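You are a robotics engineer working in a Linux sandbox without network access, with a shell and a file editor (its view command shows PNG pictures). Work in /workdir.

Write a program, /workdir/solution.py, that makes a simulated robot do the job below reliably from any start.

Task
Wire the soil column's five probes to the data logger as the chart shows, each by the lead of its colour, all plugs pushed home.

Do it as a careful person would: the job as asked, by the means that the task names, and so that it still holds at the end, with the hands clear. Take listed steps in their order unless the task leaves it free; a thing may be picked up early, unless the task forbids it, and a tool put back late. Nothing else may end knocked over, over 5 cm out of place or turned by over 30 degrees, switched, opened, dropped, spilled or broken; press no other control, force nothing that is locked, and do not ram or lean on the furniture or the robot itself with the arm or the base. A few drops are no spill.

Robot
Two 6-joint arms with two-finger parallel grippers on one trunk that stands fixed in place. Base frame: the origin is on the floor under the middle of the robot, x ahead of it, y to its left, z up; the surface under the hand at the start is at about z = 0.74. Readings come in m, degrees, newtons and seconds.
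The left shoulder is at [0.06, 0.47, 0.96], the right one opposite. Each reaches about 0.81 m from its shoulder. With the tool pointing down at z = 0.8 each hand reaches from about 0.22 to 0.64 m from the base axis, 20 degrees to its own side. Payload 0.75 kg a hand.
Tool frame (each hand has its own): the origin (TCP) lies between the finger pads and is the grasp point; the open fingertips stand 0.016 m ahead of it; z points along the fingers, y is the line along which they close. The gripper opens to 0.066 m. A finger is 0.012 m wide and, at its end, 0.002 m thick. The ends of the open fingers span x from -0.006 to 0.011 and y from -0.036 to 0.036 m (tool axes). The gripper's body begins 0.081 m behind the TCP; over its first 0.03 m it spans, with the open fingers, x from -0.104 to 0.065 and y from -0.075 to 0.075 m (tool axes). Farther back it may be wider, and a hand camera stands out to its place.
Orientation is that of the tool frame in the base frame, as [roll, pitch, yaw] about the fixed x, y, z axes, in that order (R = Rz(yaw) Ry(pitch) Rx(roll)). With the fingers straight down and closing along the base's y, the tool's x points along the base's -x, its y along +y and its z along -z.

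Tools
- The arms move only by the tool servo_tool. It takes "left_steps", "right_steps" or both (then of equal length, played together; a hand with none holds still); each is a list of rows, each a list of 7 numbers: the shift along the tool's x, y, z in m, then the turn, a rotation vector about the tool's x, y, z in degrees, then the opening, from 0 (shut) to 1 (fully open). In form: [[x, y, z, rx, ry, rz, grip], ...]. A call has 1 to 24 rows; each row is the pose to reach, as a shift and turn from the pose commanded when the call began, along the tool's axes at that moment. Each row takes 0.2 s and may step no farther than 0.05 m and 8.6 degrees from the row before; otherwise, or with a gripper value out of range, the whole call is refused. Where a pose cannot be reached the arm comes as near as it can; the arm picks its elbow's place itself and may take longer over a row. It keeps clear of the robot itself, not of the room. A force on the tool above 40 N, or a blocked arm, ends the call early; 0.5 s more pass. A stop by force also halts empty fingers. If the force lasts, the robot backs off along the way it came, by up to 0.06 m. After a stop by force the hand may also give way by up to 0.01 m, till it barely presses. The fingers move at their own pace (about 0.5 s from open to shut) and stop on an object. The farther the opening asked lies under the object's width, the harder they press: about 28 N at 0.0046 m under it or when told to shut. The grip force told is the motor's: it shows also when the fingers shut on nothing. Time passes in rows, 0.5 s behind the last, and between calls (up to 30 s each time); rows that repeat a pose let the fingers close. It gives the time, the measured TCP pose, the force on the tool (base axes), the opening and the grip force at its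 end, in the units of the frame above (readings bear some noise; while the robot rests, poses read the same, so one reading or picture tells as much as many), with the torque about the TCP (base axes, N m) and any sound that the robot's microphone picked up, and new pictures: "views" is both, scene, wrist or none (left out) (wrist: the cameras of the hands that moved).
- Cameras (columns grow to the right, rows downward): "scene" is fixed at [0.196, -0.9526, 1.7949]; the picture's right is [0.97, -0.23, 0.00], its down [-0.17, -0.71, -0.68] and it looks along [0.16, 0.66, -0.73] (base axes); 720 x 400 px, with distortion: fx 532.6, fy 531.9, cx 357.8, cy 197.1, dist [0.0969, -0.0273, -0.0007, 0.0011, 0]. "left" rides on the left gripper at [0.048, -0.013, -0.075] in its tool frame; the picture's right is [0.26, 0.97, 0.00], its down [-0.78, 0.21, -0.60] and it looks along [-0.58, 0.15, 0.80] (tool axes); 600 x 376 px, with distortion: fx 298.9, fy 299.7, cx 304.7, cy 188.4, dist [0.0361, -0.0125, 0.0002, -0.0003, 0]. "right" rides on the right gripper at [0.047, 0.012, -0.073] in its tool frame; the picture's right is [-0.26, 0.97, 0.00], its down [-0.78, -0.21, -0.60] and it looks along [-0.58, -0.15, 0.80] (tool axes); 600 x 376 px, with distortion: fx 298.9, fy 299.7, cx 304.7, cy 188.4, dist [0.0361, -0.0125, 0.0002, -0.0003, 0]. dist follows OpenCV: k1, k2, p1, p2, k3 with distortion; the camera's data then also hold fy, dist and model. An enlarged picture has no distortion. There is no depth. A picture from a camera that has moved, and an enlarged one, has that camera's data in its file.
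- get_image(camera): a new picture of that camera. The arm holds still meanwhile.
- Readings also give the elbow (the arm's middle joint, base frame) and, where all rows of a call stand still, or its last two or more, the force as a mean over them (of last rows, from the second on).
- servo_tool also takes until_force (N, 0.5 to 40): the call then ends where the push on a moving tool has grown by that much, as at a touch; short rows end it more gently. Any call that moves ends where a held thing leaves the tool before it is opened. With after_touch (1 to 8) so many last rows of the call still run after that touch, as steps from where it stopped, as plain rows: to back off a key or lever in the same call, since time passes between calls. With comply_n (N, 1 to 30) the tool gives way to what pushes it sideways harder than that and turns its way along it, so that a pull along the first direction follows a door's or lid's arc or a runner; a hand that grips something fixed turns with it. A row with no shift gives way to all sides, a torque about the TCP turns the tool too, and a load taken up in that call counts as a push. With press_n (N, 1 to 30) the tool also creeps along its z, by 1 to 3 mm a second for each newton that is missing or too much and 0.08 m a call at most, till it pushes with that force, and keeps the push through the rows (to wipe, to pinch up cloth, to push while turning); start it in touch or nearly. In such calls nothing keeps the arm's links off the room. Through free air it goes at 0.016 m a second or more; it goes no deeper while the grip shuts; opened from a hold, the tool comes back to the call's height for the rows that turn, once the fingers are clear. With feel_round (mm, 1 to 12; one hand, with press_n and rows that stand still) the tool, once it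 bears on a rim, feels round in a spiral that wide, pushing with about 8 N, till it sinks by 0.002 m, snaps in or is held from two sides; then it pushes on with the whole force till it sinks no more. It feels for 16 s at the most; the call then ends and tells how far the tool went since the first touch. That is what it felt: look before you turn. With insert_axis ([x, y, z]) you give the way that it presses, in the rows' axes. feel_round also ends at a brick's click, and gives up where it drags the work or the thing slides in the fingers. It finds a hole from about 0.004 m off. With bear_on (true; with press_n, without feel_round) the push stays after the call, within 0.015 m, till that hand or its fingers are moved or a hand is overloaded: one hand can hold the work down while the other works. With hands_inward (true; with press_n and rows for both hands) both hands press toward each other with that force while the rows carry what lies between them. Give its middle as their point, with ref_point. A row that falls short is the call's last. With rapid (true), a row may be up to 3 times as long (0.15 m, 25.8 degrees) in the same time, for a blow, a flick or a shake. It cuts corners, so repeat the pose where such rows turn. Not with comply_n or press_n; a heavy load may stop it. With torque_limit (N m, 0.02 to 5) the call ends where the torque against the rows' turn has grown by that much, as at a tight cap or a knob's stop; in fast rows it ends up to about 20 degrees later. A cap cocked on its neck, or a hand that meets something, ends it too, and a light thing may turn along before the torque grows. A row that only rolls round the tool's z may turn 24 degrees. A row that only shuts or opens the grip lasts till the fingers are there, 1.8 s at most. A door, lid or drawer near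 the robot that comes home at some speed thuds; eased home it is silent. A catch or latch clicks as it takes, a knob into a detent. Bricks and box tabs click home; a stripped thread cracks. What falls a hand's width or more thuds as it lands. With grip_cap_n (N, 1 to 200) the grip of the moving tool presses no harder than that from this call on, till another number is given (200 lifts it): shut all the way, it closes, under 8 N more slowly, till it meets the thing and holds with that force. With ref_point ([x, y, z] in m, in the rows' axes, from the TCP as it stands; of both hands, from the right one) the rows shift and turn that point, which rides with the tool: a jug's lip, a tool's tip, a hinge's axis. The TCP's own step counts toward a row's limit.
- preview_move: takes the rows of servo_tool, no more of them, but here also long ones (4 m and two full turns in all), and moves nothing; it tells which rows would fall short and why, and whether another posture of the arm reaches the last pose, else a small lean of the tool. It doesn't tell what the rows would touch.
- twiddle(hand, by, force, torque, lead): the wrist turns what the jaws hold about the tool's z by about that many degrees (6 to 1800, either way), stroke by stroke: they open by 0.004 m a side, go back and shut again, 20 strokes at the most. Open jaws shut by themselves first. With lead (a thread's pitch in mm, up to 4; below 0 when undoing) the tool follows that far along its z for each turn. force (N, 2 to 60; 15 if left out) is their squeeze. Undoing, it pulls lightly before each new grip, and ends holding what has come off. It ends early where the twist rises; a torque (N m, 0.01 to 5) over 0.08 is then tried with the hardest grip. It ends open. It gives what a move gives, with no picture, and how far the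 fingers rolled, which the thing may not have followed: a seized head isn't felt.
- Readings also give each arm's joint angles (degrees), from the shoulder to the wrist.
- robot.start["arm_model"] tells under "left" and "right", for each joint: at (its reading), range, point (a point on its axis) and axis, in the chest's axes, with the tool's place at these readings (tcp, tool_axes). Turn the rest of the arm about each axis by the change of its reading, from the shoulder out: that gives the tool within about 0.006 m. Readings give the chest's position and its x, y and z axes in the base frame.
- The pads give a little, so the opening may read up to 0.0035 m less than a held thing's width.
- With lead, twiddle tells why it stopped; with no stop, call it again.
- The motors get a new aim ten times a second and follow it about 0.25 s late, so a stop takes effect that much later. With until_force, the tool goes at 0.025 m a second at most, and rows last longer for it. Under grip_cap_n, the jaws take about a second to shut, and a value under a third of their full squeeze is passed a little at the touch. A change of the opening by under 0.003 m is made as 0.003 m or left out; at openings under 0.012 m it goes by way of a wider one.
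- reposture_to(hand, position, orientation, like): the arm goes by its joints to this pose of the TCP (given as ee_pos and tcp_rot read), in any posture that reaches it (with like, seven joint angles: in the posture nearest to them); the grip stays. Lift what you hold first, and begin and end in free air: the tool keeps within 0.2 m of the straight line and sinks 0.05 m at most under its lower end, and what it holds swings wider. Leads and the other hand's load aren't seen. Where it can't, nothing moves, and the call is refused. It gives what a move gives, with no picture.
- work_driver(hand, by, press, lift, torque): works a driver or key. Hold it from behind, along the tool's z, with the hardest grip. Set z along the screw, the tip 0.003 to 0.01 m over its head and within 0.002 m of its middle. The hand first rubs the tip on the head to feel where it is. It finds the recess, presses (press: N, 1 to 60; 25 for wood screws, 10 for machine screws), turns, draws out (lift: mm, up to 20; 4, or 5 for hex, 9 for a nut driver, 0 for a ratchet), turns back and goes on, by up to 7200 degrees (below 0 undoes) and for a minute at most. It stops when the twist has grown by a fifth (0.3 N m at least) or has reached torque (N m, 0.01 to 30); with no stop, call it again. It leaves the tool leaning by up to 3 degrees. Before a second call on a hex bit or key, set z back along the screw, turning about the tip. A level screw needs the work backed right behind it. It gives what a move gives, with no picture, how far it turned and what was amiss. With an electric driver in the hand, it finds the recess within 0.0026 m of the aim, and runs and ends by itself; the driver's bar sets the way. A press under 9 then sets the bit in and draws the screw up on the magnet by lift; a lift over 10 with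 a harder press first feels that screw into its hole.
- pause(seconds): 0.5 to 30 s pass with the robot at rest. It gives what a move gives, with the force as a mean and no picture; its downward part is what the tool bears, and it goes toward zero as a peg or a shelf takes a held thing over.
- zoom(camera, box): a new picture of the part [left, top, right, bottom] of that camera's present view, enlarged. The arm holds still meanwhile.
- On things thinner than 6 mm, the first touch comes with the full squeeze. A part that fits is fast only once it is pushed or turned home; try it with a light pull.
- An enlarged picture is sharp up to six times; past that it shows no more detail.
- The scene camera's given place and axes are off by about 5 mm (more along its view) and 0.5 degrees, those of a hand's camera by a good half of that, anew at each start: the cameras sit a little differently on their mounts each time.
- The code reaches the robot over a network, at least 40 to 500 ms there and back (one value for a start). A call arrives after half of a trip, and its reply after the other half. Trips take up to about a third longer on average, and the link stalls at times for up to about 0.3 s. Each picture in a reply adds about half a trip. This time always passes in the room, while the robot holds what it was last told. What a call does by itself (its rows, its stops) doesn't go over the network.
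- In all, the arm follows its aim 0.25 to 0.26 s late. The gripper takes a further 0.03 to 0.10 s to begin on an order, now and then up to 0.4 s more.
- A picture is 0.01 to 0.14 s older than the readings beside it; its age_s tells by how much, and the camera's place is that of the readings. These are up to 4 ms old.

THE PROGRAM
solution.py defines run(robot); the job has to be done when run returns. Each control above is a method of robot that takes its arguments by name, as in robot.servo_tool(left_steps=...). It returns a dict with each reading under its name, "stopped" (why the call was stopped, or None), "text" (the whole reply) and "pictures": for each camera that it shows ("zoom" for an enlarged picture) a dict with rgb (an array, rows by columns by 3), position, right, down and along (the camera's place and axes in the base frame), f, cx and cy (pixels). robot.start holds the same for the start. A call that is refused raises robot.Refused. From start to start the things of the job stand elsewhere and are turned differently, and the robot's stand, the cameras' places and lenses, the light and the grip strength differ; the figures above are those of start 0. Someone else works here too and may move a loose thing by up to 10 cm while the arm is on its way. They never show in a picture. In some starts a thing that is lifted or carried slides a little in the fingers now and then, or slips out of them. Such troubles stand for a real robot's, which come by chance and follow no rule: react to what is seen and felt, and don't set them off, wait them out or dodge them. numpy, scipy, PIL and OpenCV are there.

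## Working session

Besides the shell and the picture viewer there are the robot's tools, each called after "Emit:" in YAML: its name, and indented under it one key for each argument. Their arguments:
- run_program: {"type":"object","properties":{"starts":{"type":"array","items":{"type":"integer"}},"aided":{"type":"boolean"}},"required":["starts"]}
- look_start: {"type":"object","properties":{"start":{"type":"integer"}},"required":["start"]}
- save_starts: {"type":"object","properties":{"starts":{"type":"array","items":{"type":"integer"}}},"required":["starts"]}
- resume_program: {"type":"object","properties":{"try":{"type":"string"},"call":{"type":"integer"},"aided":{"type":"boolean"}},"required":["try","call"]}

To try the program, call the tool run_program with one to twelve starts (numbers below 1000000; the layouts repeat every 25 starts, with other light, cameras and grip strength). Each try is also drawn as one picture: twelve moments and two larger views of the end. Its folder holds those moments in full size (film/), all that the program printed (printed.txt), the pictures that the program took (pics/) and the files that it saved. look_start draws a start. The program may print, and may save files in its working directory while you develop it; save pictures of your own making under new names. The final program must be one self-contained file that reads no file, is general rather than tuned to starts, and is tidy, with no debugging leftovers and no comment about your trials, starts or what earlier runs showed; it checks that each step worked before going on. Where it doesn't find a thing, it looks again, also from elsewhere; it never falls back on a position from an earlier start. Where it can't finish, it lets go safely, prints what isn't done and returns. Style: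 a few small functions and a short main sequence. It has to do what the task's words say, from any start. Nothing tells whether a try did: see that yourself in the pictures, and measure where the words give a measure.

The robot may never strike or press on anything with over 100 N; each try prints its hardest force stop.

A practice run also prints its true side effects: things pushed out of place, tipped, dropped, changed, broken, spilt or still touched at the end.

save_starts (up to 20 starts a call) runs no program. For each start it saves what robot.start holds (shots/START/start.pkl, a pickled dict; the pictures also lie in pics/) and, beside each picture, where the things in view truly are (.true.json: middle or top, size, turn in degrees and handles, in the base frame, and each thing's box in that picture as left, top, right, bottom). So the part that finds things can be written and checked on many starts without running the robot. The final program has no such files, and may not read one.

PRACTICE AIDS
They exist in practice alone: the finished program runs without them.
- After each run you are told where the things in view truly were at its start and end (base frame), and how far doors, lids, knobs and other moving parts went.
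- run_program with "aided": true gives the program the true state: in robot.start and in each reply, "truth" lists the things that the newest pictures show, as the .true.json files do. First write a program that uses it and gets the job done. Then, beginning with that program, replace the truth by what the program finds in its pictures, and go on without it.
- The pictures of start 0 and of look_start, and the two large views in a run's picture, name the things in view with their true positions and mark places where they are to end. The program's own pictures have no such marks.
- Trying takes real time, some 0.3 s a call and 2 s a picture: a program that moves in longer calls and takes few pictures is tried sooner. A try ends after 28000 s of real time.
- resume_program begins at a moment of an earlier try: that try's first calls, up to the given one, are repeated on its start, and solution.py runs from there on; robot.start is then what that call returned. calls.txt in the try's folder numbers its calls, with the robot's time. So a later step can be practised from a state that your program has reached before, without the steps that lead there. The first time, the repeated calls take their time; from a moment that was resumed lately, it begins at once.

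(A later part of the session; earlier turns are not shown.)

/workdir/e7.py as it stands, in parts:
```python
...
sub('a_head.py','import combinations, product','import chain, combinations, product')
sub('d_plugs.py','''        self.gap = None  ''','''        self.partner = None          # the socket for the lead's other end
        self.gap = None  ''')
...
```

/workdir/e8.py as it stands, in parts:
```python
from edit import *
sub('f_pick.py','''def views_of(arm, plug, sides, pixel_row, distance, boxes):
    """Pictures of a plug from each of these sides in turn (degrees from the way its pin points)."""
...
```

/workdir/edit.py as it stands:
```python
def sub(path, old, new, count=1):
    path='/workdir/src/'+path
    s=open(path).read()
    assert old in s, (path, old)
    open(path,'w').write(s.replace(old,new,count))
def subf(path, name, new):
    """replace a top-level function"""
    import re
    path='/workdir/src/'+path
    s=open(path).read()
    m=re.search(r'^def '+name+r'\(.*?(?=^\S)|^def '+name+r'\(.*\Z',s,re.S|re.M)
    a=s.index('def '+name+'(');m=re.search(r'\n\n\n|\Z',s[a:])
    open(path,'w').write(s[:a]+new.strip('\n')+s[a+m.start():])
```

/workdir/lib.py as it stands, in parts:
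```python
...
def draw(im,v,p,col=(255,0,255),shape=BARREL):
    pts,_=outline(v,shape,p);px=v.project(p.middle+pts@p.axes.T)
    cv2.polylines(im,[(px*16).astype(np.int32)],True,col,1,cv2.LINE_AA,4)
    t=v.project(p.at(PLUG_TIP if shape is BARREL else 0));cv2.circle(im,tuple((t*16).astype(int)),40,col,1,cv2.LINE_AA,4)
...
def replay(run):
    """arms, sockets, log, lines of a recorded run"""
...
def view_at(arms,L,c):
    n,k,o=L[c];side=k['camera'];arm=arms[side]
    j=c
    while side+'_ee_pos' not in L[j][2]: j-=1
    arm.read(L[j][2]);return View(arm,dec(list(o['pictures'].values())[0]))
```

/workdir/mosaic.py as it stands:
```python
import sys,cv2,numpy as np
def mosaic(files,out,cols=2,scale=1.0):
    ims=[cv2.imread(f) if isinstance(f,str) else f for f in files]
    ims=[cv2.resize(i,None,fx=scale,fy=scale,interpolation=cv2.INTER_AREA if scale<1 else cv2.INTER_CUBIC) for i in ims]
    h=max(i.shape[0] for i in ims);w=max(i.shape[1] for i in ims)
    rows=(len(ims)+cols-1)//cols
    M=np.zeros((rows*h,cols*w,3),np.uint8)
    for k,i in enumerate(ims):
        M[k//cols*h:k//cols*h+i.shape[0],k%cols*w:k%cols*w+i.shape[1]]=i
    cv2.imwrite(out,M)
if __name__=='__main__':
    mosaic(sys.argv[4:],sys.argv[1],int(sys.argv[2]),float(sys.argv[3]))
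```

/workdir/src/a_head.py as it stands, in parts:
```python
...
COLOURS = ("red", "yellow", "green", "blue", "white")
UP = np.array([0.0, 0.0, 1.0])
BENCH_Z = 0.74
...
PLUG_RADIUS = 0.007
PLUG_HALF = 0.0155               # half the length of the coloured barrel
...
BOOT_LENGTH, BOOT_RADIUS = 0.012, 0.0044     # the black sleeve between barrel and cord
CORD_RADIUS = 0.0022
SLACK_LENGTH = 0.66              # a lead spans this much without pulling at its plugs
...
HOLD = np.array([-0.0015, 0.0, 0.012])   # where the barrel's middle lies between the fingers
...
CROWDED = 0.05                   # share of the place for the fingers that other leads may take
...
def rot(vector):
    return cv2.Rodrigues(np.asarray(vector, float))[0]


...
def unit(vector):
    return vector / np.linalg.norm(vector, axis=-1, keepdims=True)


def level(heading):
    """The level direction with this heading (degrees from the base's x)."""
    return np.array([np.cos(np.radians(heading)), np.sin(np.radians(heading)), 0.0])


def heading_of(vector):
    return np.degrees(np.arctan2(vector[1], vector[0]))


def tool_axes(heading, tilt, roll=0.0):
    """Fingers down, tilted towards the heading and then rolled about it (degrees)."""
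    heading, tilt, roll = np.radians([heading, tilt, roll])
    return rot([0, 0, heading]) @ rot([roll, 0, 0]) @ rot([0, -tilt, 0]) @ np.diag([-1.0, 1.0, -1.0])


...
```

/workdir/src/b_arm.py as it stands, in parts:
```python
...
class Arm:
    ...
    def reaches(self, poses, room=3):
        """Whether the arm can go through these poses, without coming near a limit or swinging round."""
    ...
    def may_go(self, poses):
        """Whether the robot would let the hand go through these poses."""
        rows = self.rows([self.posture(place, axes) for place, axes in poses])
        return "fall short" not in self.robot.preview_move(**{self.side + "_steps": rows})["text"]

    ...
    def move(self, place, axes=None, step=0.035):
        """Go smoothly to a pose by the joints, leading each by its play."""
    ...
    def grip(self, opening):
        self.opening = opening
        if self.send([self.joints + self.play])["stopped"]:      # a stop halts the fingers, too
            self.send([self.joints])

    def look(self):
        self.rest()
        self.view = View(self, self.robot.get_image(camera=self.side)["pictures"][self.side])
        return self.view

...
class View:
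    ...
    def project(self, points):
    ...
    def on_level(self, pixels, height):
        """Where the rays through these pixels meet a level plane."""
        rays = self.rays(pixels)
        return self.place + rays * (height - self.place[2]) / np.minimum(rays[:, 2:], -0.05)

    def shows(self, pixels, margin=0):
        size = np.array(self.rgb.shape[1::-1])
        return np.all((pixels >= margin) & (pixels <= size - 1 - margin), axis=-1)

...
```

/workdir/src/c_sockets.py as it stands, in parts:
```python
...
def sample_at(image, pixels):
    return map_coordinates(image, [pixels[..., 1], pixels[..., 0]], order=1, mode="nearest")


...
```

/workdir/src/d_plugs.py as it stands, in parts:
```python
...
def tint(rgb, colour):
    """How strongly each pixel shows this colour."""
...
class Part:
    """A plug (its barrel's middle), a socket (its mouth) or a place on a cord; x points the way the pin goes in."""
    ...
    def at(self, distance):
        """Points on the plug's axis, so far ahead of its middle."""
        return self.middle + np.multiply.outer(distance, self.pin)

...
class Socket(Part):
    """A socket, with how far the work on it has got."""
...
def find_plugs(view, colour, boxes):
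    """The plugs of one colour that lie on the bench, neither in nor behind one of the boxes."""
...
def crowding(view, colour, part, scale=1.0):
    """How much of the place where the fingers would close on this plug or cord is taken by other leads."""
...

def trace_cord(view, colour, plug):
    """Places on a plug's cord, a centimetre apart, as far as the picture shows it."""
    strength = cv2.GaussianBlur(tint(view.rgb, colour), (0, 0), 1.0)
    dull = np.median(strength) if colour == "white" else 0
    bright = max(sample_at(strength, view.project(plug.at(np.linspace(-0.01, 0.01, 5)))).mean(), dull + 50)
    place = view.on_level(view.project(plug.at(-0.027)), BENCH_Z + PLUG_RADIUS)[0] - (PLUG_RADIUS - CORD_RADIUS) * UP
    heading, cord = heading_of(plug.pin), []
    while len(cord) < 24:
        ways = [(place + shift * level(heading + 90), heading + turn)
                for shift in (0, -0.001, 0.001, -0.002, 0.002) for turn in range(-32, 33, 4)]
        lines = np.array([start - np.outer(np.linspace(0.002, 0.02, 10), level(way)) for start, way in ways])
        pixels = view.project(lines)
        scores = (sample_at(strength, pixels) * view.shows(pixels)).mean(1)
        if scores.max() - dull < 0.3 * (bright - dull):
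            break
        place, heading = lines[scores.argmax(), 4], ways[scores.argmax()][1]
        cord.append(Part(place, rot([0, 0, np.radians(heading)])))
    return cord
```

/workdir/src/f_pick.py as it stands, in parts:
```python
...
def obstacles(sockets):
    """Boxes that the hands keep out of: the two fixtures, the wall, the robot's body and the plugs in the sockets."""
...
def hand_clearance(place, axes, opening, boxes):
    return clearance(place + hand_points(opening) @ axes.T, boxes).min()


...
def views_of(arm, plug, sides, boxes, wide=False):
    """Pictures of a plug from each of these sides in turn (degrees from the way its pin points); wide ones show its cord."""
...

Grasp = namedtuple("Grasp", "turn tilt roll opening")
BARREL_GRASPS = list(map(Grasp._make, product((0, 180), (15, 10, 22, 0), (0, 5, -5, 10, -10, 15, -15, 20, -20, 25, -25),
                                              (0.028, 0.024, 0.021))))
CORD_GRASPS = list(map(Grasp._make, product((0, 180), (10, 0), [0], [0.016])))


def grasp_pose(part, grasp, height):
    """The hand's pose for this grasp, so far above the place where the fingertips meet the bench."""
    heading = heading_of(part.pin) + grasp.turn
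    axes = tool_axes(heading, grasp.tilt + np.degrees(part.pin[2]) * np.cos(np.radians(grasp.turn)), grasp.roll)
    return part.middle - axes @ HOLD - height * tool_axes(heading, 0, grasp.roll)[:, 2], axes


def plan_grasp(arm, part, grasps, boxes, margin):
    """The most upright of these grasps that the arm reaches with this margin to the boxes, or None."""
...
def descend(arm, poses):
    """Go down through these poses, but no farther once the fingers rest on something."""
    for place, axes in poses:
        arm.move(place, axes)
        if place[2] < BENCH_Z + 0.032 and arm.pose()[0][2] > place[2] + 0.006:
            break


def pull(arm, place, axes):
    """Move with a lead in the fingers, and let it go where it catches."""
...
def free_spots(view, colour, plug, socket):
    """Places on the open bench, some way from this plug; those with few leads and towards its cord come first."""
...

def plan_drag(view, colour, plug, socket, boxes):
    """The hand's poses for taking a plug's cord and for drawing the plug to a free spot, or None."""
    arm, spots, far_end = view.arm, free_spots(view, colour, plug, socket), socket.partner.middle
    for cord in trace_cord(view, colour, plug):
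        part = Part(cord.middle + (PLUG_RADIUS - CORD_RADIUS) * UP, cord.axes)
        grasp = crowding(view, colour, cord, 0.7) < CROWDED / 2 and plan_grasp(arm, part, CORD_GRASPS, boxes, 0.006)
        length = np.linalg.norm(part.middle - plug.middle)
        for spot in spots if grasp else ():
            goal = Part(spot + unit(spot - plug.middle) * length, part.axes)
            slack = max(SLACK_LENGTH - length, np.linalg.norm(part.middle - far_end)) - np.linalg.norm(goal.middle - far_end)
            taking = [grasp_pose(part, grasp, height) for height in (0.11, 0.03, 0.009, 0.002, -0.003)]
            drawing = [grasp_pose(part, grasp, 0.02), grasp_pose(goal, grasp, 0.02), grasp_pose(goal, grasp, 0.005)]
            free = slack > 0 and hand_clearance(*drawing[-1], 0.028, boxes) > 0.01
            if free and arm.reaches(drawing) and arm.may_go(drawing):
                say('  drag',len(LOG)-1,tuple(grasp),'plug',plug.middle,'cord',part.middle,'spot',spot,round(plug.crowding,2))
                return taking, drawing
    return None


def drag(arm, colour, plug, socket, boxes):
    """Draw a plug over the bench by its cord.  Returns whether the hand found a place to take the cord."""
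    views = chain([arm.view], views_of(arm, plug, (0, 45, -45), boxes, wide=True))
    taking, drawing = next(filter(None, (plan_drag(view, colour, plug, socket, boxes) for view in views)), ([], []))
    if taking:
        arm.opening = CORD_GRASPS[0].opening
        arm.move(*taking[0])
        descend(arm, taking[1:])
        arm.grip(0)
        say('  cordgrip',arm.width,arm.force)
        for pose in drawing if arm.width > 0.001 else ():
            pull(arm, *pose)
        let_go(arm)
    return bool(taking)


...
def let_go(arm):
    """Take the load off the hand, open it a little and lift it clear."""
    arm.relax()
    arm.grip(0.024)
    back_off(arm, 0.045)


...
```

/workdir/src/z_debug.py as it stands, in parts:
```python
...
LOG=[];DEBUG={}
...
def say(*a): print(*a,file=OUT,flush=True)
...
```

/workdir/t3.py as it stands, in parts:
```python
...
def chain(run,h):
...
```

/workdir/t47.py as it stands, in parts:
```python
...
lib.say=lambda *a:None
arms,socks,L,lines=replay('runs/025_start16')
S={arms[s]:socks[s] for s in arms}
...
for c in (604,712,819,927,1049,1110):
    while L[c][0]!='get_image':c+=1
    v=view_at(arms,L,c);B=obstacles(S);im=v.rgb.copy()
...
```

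```bash
cd /workdir; for f in runs/02[567]_*/out.txt; do awk -v f=${f:5:12} '/^==/{c=$2" "$3; n=0} /^  grip/{g=$0} /^   held/{h=$0;n++} /^  roll/{r=$2} /TROUBLE.*sits badly|TROUBLE.*out of reach/{print f,c,"n="n,"roll",r,h, ($0 ~ /reach/)?"REACH":""}' $f; done | cut -c1-150; grep -B12 'out of reach' runs/027_start119/out.txt | cut -c1-170
```

```text
025_start14/ left yellow n=5 roll 0    held 199 [-1.7  1.  10.4] tilt -12.8 yaw 1.6 0.64  
025_start14/ right yellow n=1 roll 10    held 836 [-0.2 -0.4 15.7] tilt 2.3 yaw 0.8 0.41  
025_start14/ right red n=1 roll 10    held 970 [-1.8 -0.4 19.4] tilt 9.0 yaw -0.3 0.58  
025_start17/ right yellow n=1 roll 30    held 687 [-3.  -0.3 17. ] tilt -3.4 yaw 0.3 0.86  
026_start25/ left red n=1 roll 0    held 149 [-8.9  1.5 22.7] tilt 8.8 yaw 2.1 0.72  
026_start25/ right yellow n=2 roll 0    held 1034 [1.2 0.5 6. ] tilt 8.9 yaw 4.0 0.66  
026_start27/ right blue n=1 roll 0    held 1105 [-3.   0.3 10.1] tilt -0.6 yaw -0.1 0.75  
026_start28/ right red n=2 roll 15    held 868 [-6.1 -0.  20.2] tilt 3.3 yaw -2.3 0.41  
026_start28/ right red n=2 roll 15    held 915 [-9.9  0.1 23. ] tilt 0.8 yaw -1.4 0.56  
026_start31/ right white n=5 roll 15    held 798 [-2.9 -0.5 18.7] tilt 11.1 yaw -0.5 0.42  
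026_start33/ right blue n=1 roll 5    held 630 [-0.5 -0.6 12.9] tilt 0.4 yaw -0.5 0.81  
026_start33/ right red n=2 roll 25    held 1087 [-2.1 -0.  11.8] tilt 9.3 yaw 0.2 0.83  
026_start35/ left blue n=2 roll -5    held 709 [-12.7   0.8  22.6] tilt -5.0 yaw -0.1 0.42  
026_start39/ right yellow n=1 roll 10    held 637 [-0.  -0.3 12.7] tilt -0.1 yaw 0.3 0.81  
026_start48/ right yellow n=1 roll 15    held 671 [-1.5 -0.5 18.2] tilt 7.7 yaw -1.1 0.7  
027_start115 right yellow n=1 roll 25    held 599 [-2.   0.1 10.3] tilt -3.7 yaw -0.3 0.72  
027_start119 right blue n=1 roll 5    held 648 [-3.3 -0.3 12.5] tilt -1.2 yaw -0.6 0.8  
027_start119 right yellow n=1 roll 0    held 688 [-0.2 -0.1 10. ] tilt 9.4 yaw -0.8 0.7  REACH
027_start119 right white n=5 roll 15    held 878 [-2.6  0.1 10.2] tilt 2.4 yaw 0.1 0.47  
027_start119 right white n=1 roll 20    held 1244 [-3.2  0.2  5.5] tilt 0.4 yaw 0.6 0.47  
027_start121 right yellow n=1 roll 0    held 511 [ 0.5 -0.1  9.6] tilt -0.0 yaw -0.3 0.75  
027_start124 right yellow n=1 roll 0    held 756 [-2.4  0.4 10.1] tilt -0.9 yaw 0.4 0.66  
   671 r to [ 0.5147 -0.2471  0.7928] err [ 1.1 -0.6  5.6] [ 0.2 -0.5  0.1] F [2.4 1.  1.9] w 0.0277 t 818.5  []
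  hover 677 [ 0.5125 -0.2513  0.746 ] -0.01 -106.3 0.88
   678 r to [ 0.5135 -0.248   0.7776] err [-1.2  0.4 -0.8] [-0.1  0.1 -0.3] F [1.7 0.5 1.8] w 0.0277 t 825.0  []
   679 r to [ 0.5135 -0.248   0.7666] err [ 0.4  0.3 -0.7] [ 0.1 -0.1 -0.2] F [-5.8 -3.1  2.4] w 0.0277 t 825.8  []
   680 r to [ 0.5135 -0.248   0.7606] err [-0.3 -0.6 -0.9] [ 0.1 -0.1  0.2] F [2.7 1.5 2.3] w 0.0277 t 826.6  []
   681 r to [ 0.5135 -0.248   0.7581] err [-1.4 -1.1 -1.2] [-0.3  0.2  0.1] F [-6.4 -3.3  2.2] w 0.0277 t 827.5  []
  grip 0.0126 [-0.0004  0.0008  0.011 ] [-2.2 -2.2  4. ]
   683 r to [ 0.5177 -0.2336  0.8428] err [-1.4  1.3 -6.6] [-0.2  0.7  0.4] F [ 5.3  3.3 -2.6] w 0.0126 t 830.3  []
   684 r to [ 0.47   -0.0823  0.845 ] err [ 2.4 -0.3  6.8] [ 0.  -0.8 -0.1] F [ -9.3 -10.5  -0.5] w 0.0128 t 833.1  []
   held 688 [-0.2 -0.1 10. ] tilt 9.4 yaw -0.8 0.7 
  roll 0
   689 r to [ 0.5042 -0.0522  0.8288] err [ 1.8 -0.9  1.7] [ 0.  -0.5  0.1] F [-7.5 -6.9  0.9] w 0.0128 t 839.7  []
TROUBLE 689 the place is out of reach
```

```bash
cd /workdir; python - <<'E'
import sys; sys.path.insert(0,'/workdir')
from edit import *
subf('d_plugs.py','trace_cord','''def cord_behind(view, colour, part, reach):
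    """The place a centimetre on where the picture best shows a cord that runs back from this one, or so far beside it."""
    blur = 0.001 * view.focal[0] / np.linalg.norm(part.middle - view.place)
    strength, heading = cv2.GaussianBlur(tint(view.rgb, colour), (0, 0), blur), heading_of(part.pin)
    ways = [(part.middle + shift * level(heading + 90), heading + turn)
            for shift in np.arange(-reach, reach + 0.0005, 0.001) for turn in range(-32, 33, 4)]
    lines = np.array([start - np.outer(np.linspace(0.002, 0.02, 10), level(way)) for start, way in ways])
    pixels = view.project(lines)
    scores = (sample_at(strength, pixels) * view.shows(pixels)).mean(1)
    return Part(lines[scores.argmax(), 4], rot([0, 0, np.radians(ways[scores.argmax()][1])]), scores.max())


def trace_cord(view, colour, plug):
    """Places on a plug's cord, a centimetre apart, as far as the picture shows it."""
    strength = tint(view.rgb, colour)
    dull = np.median(strength) if colour == "white" else 0
    bright = max(sample_at(strength, view.project(plug.at(np.linspace(-0.01, 0.01, 5)))).mean(), dull + 50)
    boot = view.on_level(view.project(plug.at(-PLUG_HALF - BOOT_LENGTH)), BENCH_Z + PLUG_RADIUS)[0]
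    place, cord = Part(boot - (PLUG_RADIUS - CORD_RADIUS) * UP, plug.axes), []
    while len(cord) < 28 and (place := cord_behind(view, colour, place, 0.002)).quality > dull + 0.3 * (bright - dull):
        cord.append(place)
    return cord
''')
sub('f_pick.py','''Grasp = namedtuple("Grasp", "turn tilt roll opening")
BARREL_GRASPS = list(map(Grasp._make, product((0, 180), (15, 10, 22, 0), (0, 5, -5, 10, -10, 15, -15, 20, -20, 25, -25),
                                              (0.028, 0.024, 0.021))))
CORD_GRASPS = list(map(Grasp._make, product((0, 180), (10, 0), [0], [0.016])))
''','''Grasp = namedtuple("Grasp", "roll turn tilt opening radius")
BARREL_GRASPS = list(map(Grasp._make, product(range(-25, 26, 5), (0, 180), (15, 10, 22, 0), (0.028, 0.024, 0.021),
                                              [PLUG_RADIUS])))
CORD_GRASPS = list(map(Grasp._make, product((0, 10, -10, 18, -18, 25, -25), (0, 180), (10, 0), [0.016], [CORD_RADIUS])))
''')
sub('f_pick.py','''    return part.middle - axes @ HOLD - height * tool_axes(heading, 0, grasp.roll)[:, 2], axes
''','''    downward = tool_axes(heading, 0, grasp.roll)[:, 2]
    return part.middle - axes @ HOLD - (height + PLUG_RADIUS - grasp.radius) * downward, axes
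''')
subf('f_pick.py','plan_drag','''def plan_drag(view, colour, plug, socket, boxes):
    """A place on a plug's cord, a grasp for it and the hand's poses that draw the plug to a free spot, or None."""
    arm, spots, far_end = view.arm, free_spots(view, colour, plug, socket), socket.partner.middle
    places = [cord for cord in trace_cord(view, colour, plug) if crowding(view, colour, cord, 0.7) < CROWDED / 2]
    first = 4 * (socket.attempts - 1) % max(len(places), 1)      # each attempt begins farther along the cord
    for grasp, cord in product(CORD_GRASPS, places[first:] + places[:first]):
        length = np.linalg.norm(cord.middle - plug.middle)
        for spot in spots if plan_grasp(arm, cord, [grasp], boxes, 0.005) else ():
            goal = Part(spot + unit(spot - plug.middle) * length + (cord.middle[2] - spot[2]) * UP, cord.axes)
            slack = max(SLACK_LENGTH - length, np.linalg.norm(cord.middle - far_end)) - np.linalg.norm(goal.middle - far_end)
            drawing = [grasp_pose(cord, grasp, 0.02), grasp_pose(goal, grasp, 0.02), grasp_pose(goal, grasp, 0.006)]
            free = slack > 0 and hand_clearance(*drawing[-1], 0.028, boxes) > 0.01
            if free and arm.reaches(drawing) and arm.may_go(drawing):
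                say('  drag',len(LOG)-1,tuple(grasp),'plug',plug.middle,'cord',cord.middle,'spot',spot,round(plug.crowding,2))
                return cord, grasp, drawing
    return None


def take_cord(arm, colour, cord, grasp, boxes):
    """Look at a cord from close above and pinch it.  Returns whether the fingers hold it, and no other."""
    arm.opening = grasp.opening
    for height in (0.11, 0.035):
        arm.move(*grasp_pose(cord, grasp, height))
    view = arm.look()
    seen = Part(cord_behind(view, colour, Part(cord.at(0.01), cord.axes), 0.02).middle, cord.axes)
    say('  cordhover',len(LOG)-1,((seen.middle-cord.middle)*1000).round(1),round(crowding(view, colour, seen, 0.6),2))
    if crowding(view, colour, seen, 0.6) > CROWDED or not plan_grasp(arm, seen, [grasp], boxes, 0.001):
        return False
    descend(arm, [grasp_pose(seen, grasp, height) for height in (0.025, 0.01, 0.003, -0.003)])
    arm.grip(0)
    say('  cordgrip',arm.width,arm.force)
    return 0.001 < arm.width < 0.004
''')
subf('f_pick.py','drag','''def drag(arm, colour, plug, socket, boxes):
    """Draw a plug over the bench by its cord.  Returns whether the hand found a place to try."""
    for view in chain([arm.view], views_of(arm, plug, (0, 45, -45), boxes, wide=True)):
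        if plan := plan_drag(view, colour, plug, socket, boxes):
            cord, grasp, drawing = plan
            for pose in drawing if take_cord(arm, colour, cord, grasp, boxes) else ():
                pull(arm, *pose)
            let_go(arm)
            return True
    return False
''')
E
grep -n "sorted(plans)" -B8 -A5 src/f_pick.py
cat > t48.py <<'E'
from lib import *
import lib,sys
lib.say=print
def test(run,side,col,seated,calls,att=1):
    arms,socks,L,lines=replay('runs/'+run)
    S={arms[s]:socks[s] for s in arms}
    for s in socks.values():
        for k in s: s[k]=Socket(s[k].middle,s[k].axes)
    for k in COLOURS: socks['right'][k].partner=socks['left'][k];socks['left'][k].partner=socks['right'][k]
    for k in seated: socks[side][k].gap=0
    socks[side][col].attempts=att
    B=obstacles(S);v=view_at(arms,L,calls[0]);p=max(find_plugs(v,col,B),key=lambda p:p.quality)
    for c in calls:
        v=view_at(arms,L,c);arm=v.arm;n=[0]
        def may(p): n[0]+=1;return True
        arm.may_go=may;arm.view=v
        t=time.time();r=plan_drag(v,col,p,socks[side][col],B);print(run,c,len(trace_cord(v,col,p)),r and r[2][-1][0],n,round(time.time()-t,2))
test('027_start107','left','blue',(),(144,152,158,166))
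test('027_start107','left','blue',('red','yellow','green','white'),(561,567,570,575))
for a in (1,2,3): test('027_start103','left','red',('blue','yellow','green','white'),(1484,1489,1493,1499),a)
test('025_start16','right','blue',(),(606,))
E
python t48.py
```

```text
103-def plan_grasp(arm, part, grasps, boxes, margin):
104-    """The most upright of these grasps that the arm reaches with this margin to the boxes, or None."""
105-    plans = []
106-    for grasp in grasps:
107-        free = min(hand_clearance(*grasp_pose(part, grasp, height), grasp.opening, boxes) for height in (0, 0.025))
108-        cost = abs(grasp.roll) + abs(grasp.tilt - 15) * 0.7 - 1000 * grasp.opening + 4000 * max(0.008 - free, 0)
109-        if free > margin:
110-            plans.append((cost + grasp.turn / 3, grasp))
111:    for _, grasp in sorted(plans):
112-        poses = [grasp_pose(part, grasp, height) for height in (0.11, 0.04, -0.004)]
113-        if arm.reaches(poses) and arm.may_go(poses):
114-            return grasp
115-    return None
116-
  drag -1 (18, 180, 0, 0.016, 0.0022) plug [0.525  0.4642 0.7481] cord [0.5117 0.3986 0.7422] spot [0.4163 0.3357 0.7481] 0.0
027_start107 144 6 [0.3664 0.2875 0.7639] [3] 0.22
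  drag -1 (10, 180, 10, 0.016, 0.0022) plug [0.525  0.4642 0.7481] cord [0.4919 0.3209 0.7422] spot [0.4163 0.3594 0.7481] 0.0
027_start107 152 24 [0.3074 0.2615 0.7642] [2] 0.55
  drag -1 (10, 180, 0, 0.016, 0.0022) plug [0.525  0.4642 0.7481] cord [0.5014 0.3597 0.7422] spot [0.4163 0.3357 0.7481] 0.0
027_start107 158 11 [0.3436 0.2564 0.7647] [2] 0.27
  drag -1 (10, 180, 0, 0.016, 0.0022) plug [0.525  0.4642 0.7481] cord [0.5018 0.3497 0.7422] spot [0.4163 0.3594 0.7481] 0.0
027_start107 166 11 [0.3285 0.2805 0.7647] [2] 0.28
027_start107 561 5 None [4] 0.43
  drag -1 (-18, 0, 10, 0.016, 0.0022) plug [0.5259 0.464  0.7478] cord [0.5154 0.4178 0.7422] spot [0.4163 0.3947 0.7478] 0.0
027_start107 567 5 [0.3685 0.3673 0.7635] [2] 0.17
  drag -1 (-18, 0, 10, 0.016, 0.0022) plug [0.5259 0.464  0.7478] cord [0.5147 0.4179 0.7422] spot [0.4163 0.3947 0.7478] 0.0
027_start107 570 5 [0.3685 0.3673 0.7635] [2] 0.2
027_start107 575 10 None [5] 0.55
  drag -1 (-25, 0, 10, 0.016, 0.0022) plug [0.5833 0.3992 0.7472] cord [0.5671 0.3653 0.7422] spot [0.464  0.2863 0.7472] 0.0
027_start103 1484 6 [0.4264 0.2613 0.7625] [5] 0.5
  drag -1 (18, 180, 0, 0.016, 0.0022) plug [0.5833 0.3992 0.7472] cord [0.557  0.3483 0.7422] spot [0.464  0.3384 0.7472] 0.0
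027_start103 1489 7 [0.4067 0.3163 0.7639] [2] 0.21
  drag -1 (18, 180, 0, 0.016, 0.0022) plug [0.5833 0.3992 0.7472] cord [0.5604 0.3578 0.7422] spot [0.464  0.3384 0.7472] 0.0
027_start103 1493 10 [0.4153 0.3204 0.7639] [2] 0.26
  drag -1 (-25, 0, 10, 0.016, 0.0022) plug [0.5833 0.3992 0.7472] cord [0.5668 0.3655 0.7422] spot [0.464  0.2863 0.7472] 0.0
027_start103 1499 10 [0.4264 0.2606 0.7625] [6] 0.63
  drag -1 (-25, 0, 10, 0.016, 0.0022) plug [0.5833 0.3992 0.7472] cord [0.5671 0.3653 0.7422] spot [0.464  0.2863 0.7472] 0.0
027_start103 1484 6 [0.4264 0.2613 0.7625] [5] 0.47
  drag -1 (18, 180, 0, 0.016, 0.0022) plug [0.5833 0.3992 0.7472] cord [0.557  0.3483 0.7422] spot [0.464  0.3384 0.7472] 0.0
027_start103 1489 7 [0.4067 0.3163 0.7639] [2] 0.21
  drag -1 (18, 180, 0, 0.016, 0.0022) plug [0.5833 0.3992 0.7472] cord [0.5604 0.3578 0.7422] spot [0.464  0.3384 0.7472] 0.0
027_start103 1493 10 [0.4153 0.3204 0.7639] [2] 0.27
  drag -1 (-25, 0, 10, 0.016, 0.0022) plug [0.5833 0.3992 0.7472] cord [0.5668 0.3655 0.7422] spot [0.464  0.2863 0.7472] 0.0
027_start103 1499 10 [0.4264 0.2606 0.7625] [6] 0.61
  drag -1 (-25, 0, 10, 0.016, 0.0022) plug [0.5833 0.3992 0.7472] cord [0.5671 0.3653 0.7422] spot [0.464  0.2863 0.7472] 0.0
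027_start103 1484 6 [0.4264 0.2613 0.7625] [5] 0.48
  drag -1 (18, 180, 0, 0.016, 0.0022) plug [0.5833 0.3992 0.7472] cord [0.557  0.3483 0.7422] spot [0.464  0.3384 0.7472] 0.0
027_start103 1489 7 [0.4067 0.3163 0.7639] [2] 0.24
  drag -1 (18, 180, 0, 0.016, 0.0022) plug [0.5833 0.3992 0.7472] cord [0.5604 0.3578 0.7422] spot [0.464  0.3384 0.7472] 0.0
027_start103 1493 10 [0.4153 0.3204 0.7639] [2] 0.27
  drag -1 (-25, 0, 10, 0.016, 0.0022) plug [0.5833 0.3992 0.7472] cord [0.5631 0.3562 0.7422] spot [0.464  0.2863 0.7472] 0.0
027_start103 1499 10 [0.4192 0.2538 0.7625] [6] 0.57
  drag -1 (0, 0, 10, 0.016, 0.0022) plug [ 0.5658 -0.2893  0.7465] cord [ 0.5359 -0.2663  0.7422] spot [ 0.4378 -0.3124  0.7465] 0.0
025_start16 606 17 [ 0.3975 -0.3172  0.7646] [2] 0.28
```

```bash
cd /workdir; cat > t56.py <<'E'
from lib import *
import lib,sys
run,col,a,b=sys.argv[1],sys.argv[2],int(sys.argv[3]),int(sys.argv[4])
arms,socks,L,lines=replay('runs/'+run)
S={arms[s]:{k:Socket(p.middle,p.axes) for k,p in socks[s].items()} for s in arms}
B=obstacles(S);ims=[]
orig=lib.fit_lying
for c in range(a,b):
    if L[c][0]!='get_image': continue
    v=view_at(arms,L,c);got=[]
    def f(view,colour,guess):
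        p=orig(view,colour,guess);got.append(p);return p
    lib.fit_lying=f
    r=find_plugs(v,col,B)
    print(c,[(p.middle.round(3).tolist(),round(p.quality,2),round(p.inset*1000,2)) for p in got[:3]],len(r))
    im=np.ascontiguousarray(v.rgb[...,::-1]);cv2.putText(im,str(c),(5,25),0,0.8,(0,255,255),2);ims.append(im)
    for p in got[:1]: draw(im,v,p)
mosaic(ims[:6],'v/a.png',3,1.0)
E
python t56.py 027_start103 yellow 553 610 | sed 's/np.float64//g'
```

```text
557 [([0.466, 0.275, 0.747], (1.0), (1.43)), ([0.424, 0.183, 0.747], (0.38), (-0.11)), ([0.462, 0.253, 0.746], (0.47), (1.09))] 0
563 [] 0
569 [([0.467, 0.279, 0.745], (1.0), (2.04)), ([0.368, 0.044, 0.746], (0.36), (0.69)), ([0.368, 0.068, 0.746], (0.38), (1.23))] 0
574 [] 0
580 [([0.466, 0.271, 0.745], (0.95), (2.14)), ([0.47, 0.285, 0.746], (0.45), (1.91)), ([0.463, 0.255, 0.746], (0.31), (1.21))] 0
583 [([0.466, 0.275, 0.746], (0.67), (1.87)), ([0.408, 0.153, 0.746], (0.17), (0.65)), ([0.428, 0.18, 0.747], (0.17), (0.71))] 0
589 [([0.465, 0.275, 0.746], (1.0), (2.13)), ([0.419, 0.007, 0.746], (0.22), (0.64)), ([0.464, -0.015, 0.746], (0.27), (0.52))] 0
596 [([0.37, 0.041, 0.747], (0.3), (0.44)), ([0.408, 0.151, 0.746], (0.38), (1.1)), ([0.369, 0.064, 0.747], (0.34), (0.1))] 0
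601 [([0.467, 0.276, 0.746], (1.0), (1.29)), ([0.463, 0.258, 0.747], (0.47), (0.83)), ([0.405, 0.147, 0.747], (0.3), (0.89))] 0
605 [([0.466, 0.274, 0.747], (1.0), (0.92)), ([0.463, 0.257, 0.747], (0.44), (0.78)), ([0.473, 0.291, 0.747], (0.38), (0.92))] 0
609 [] 0
```

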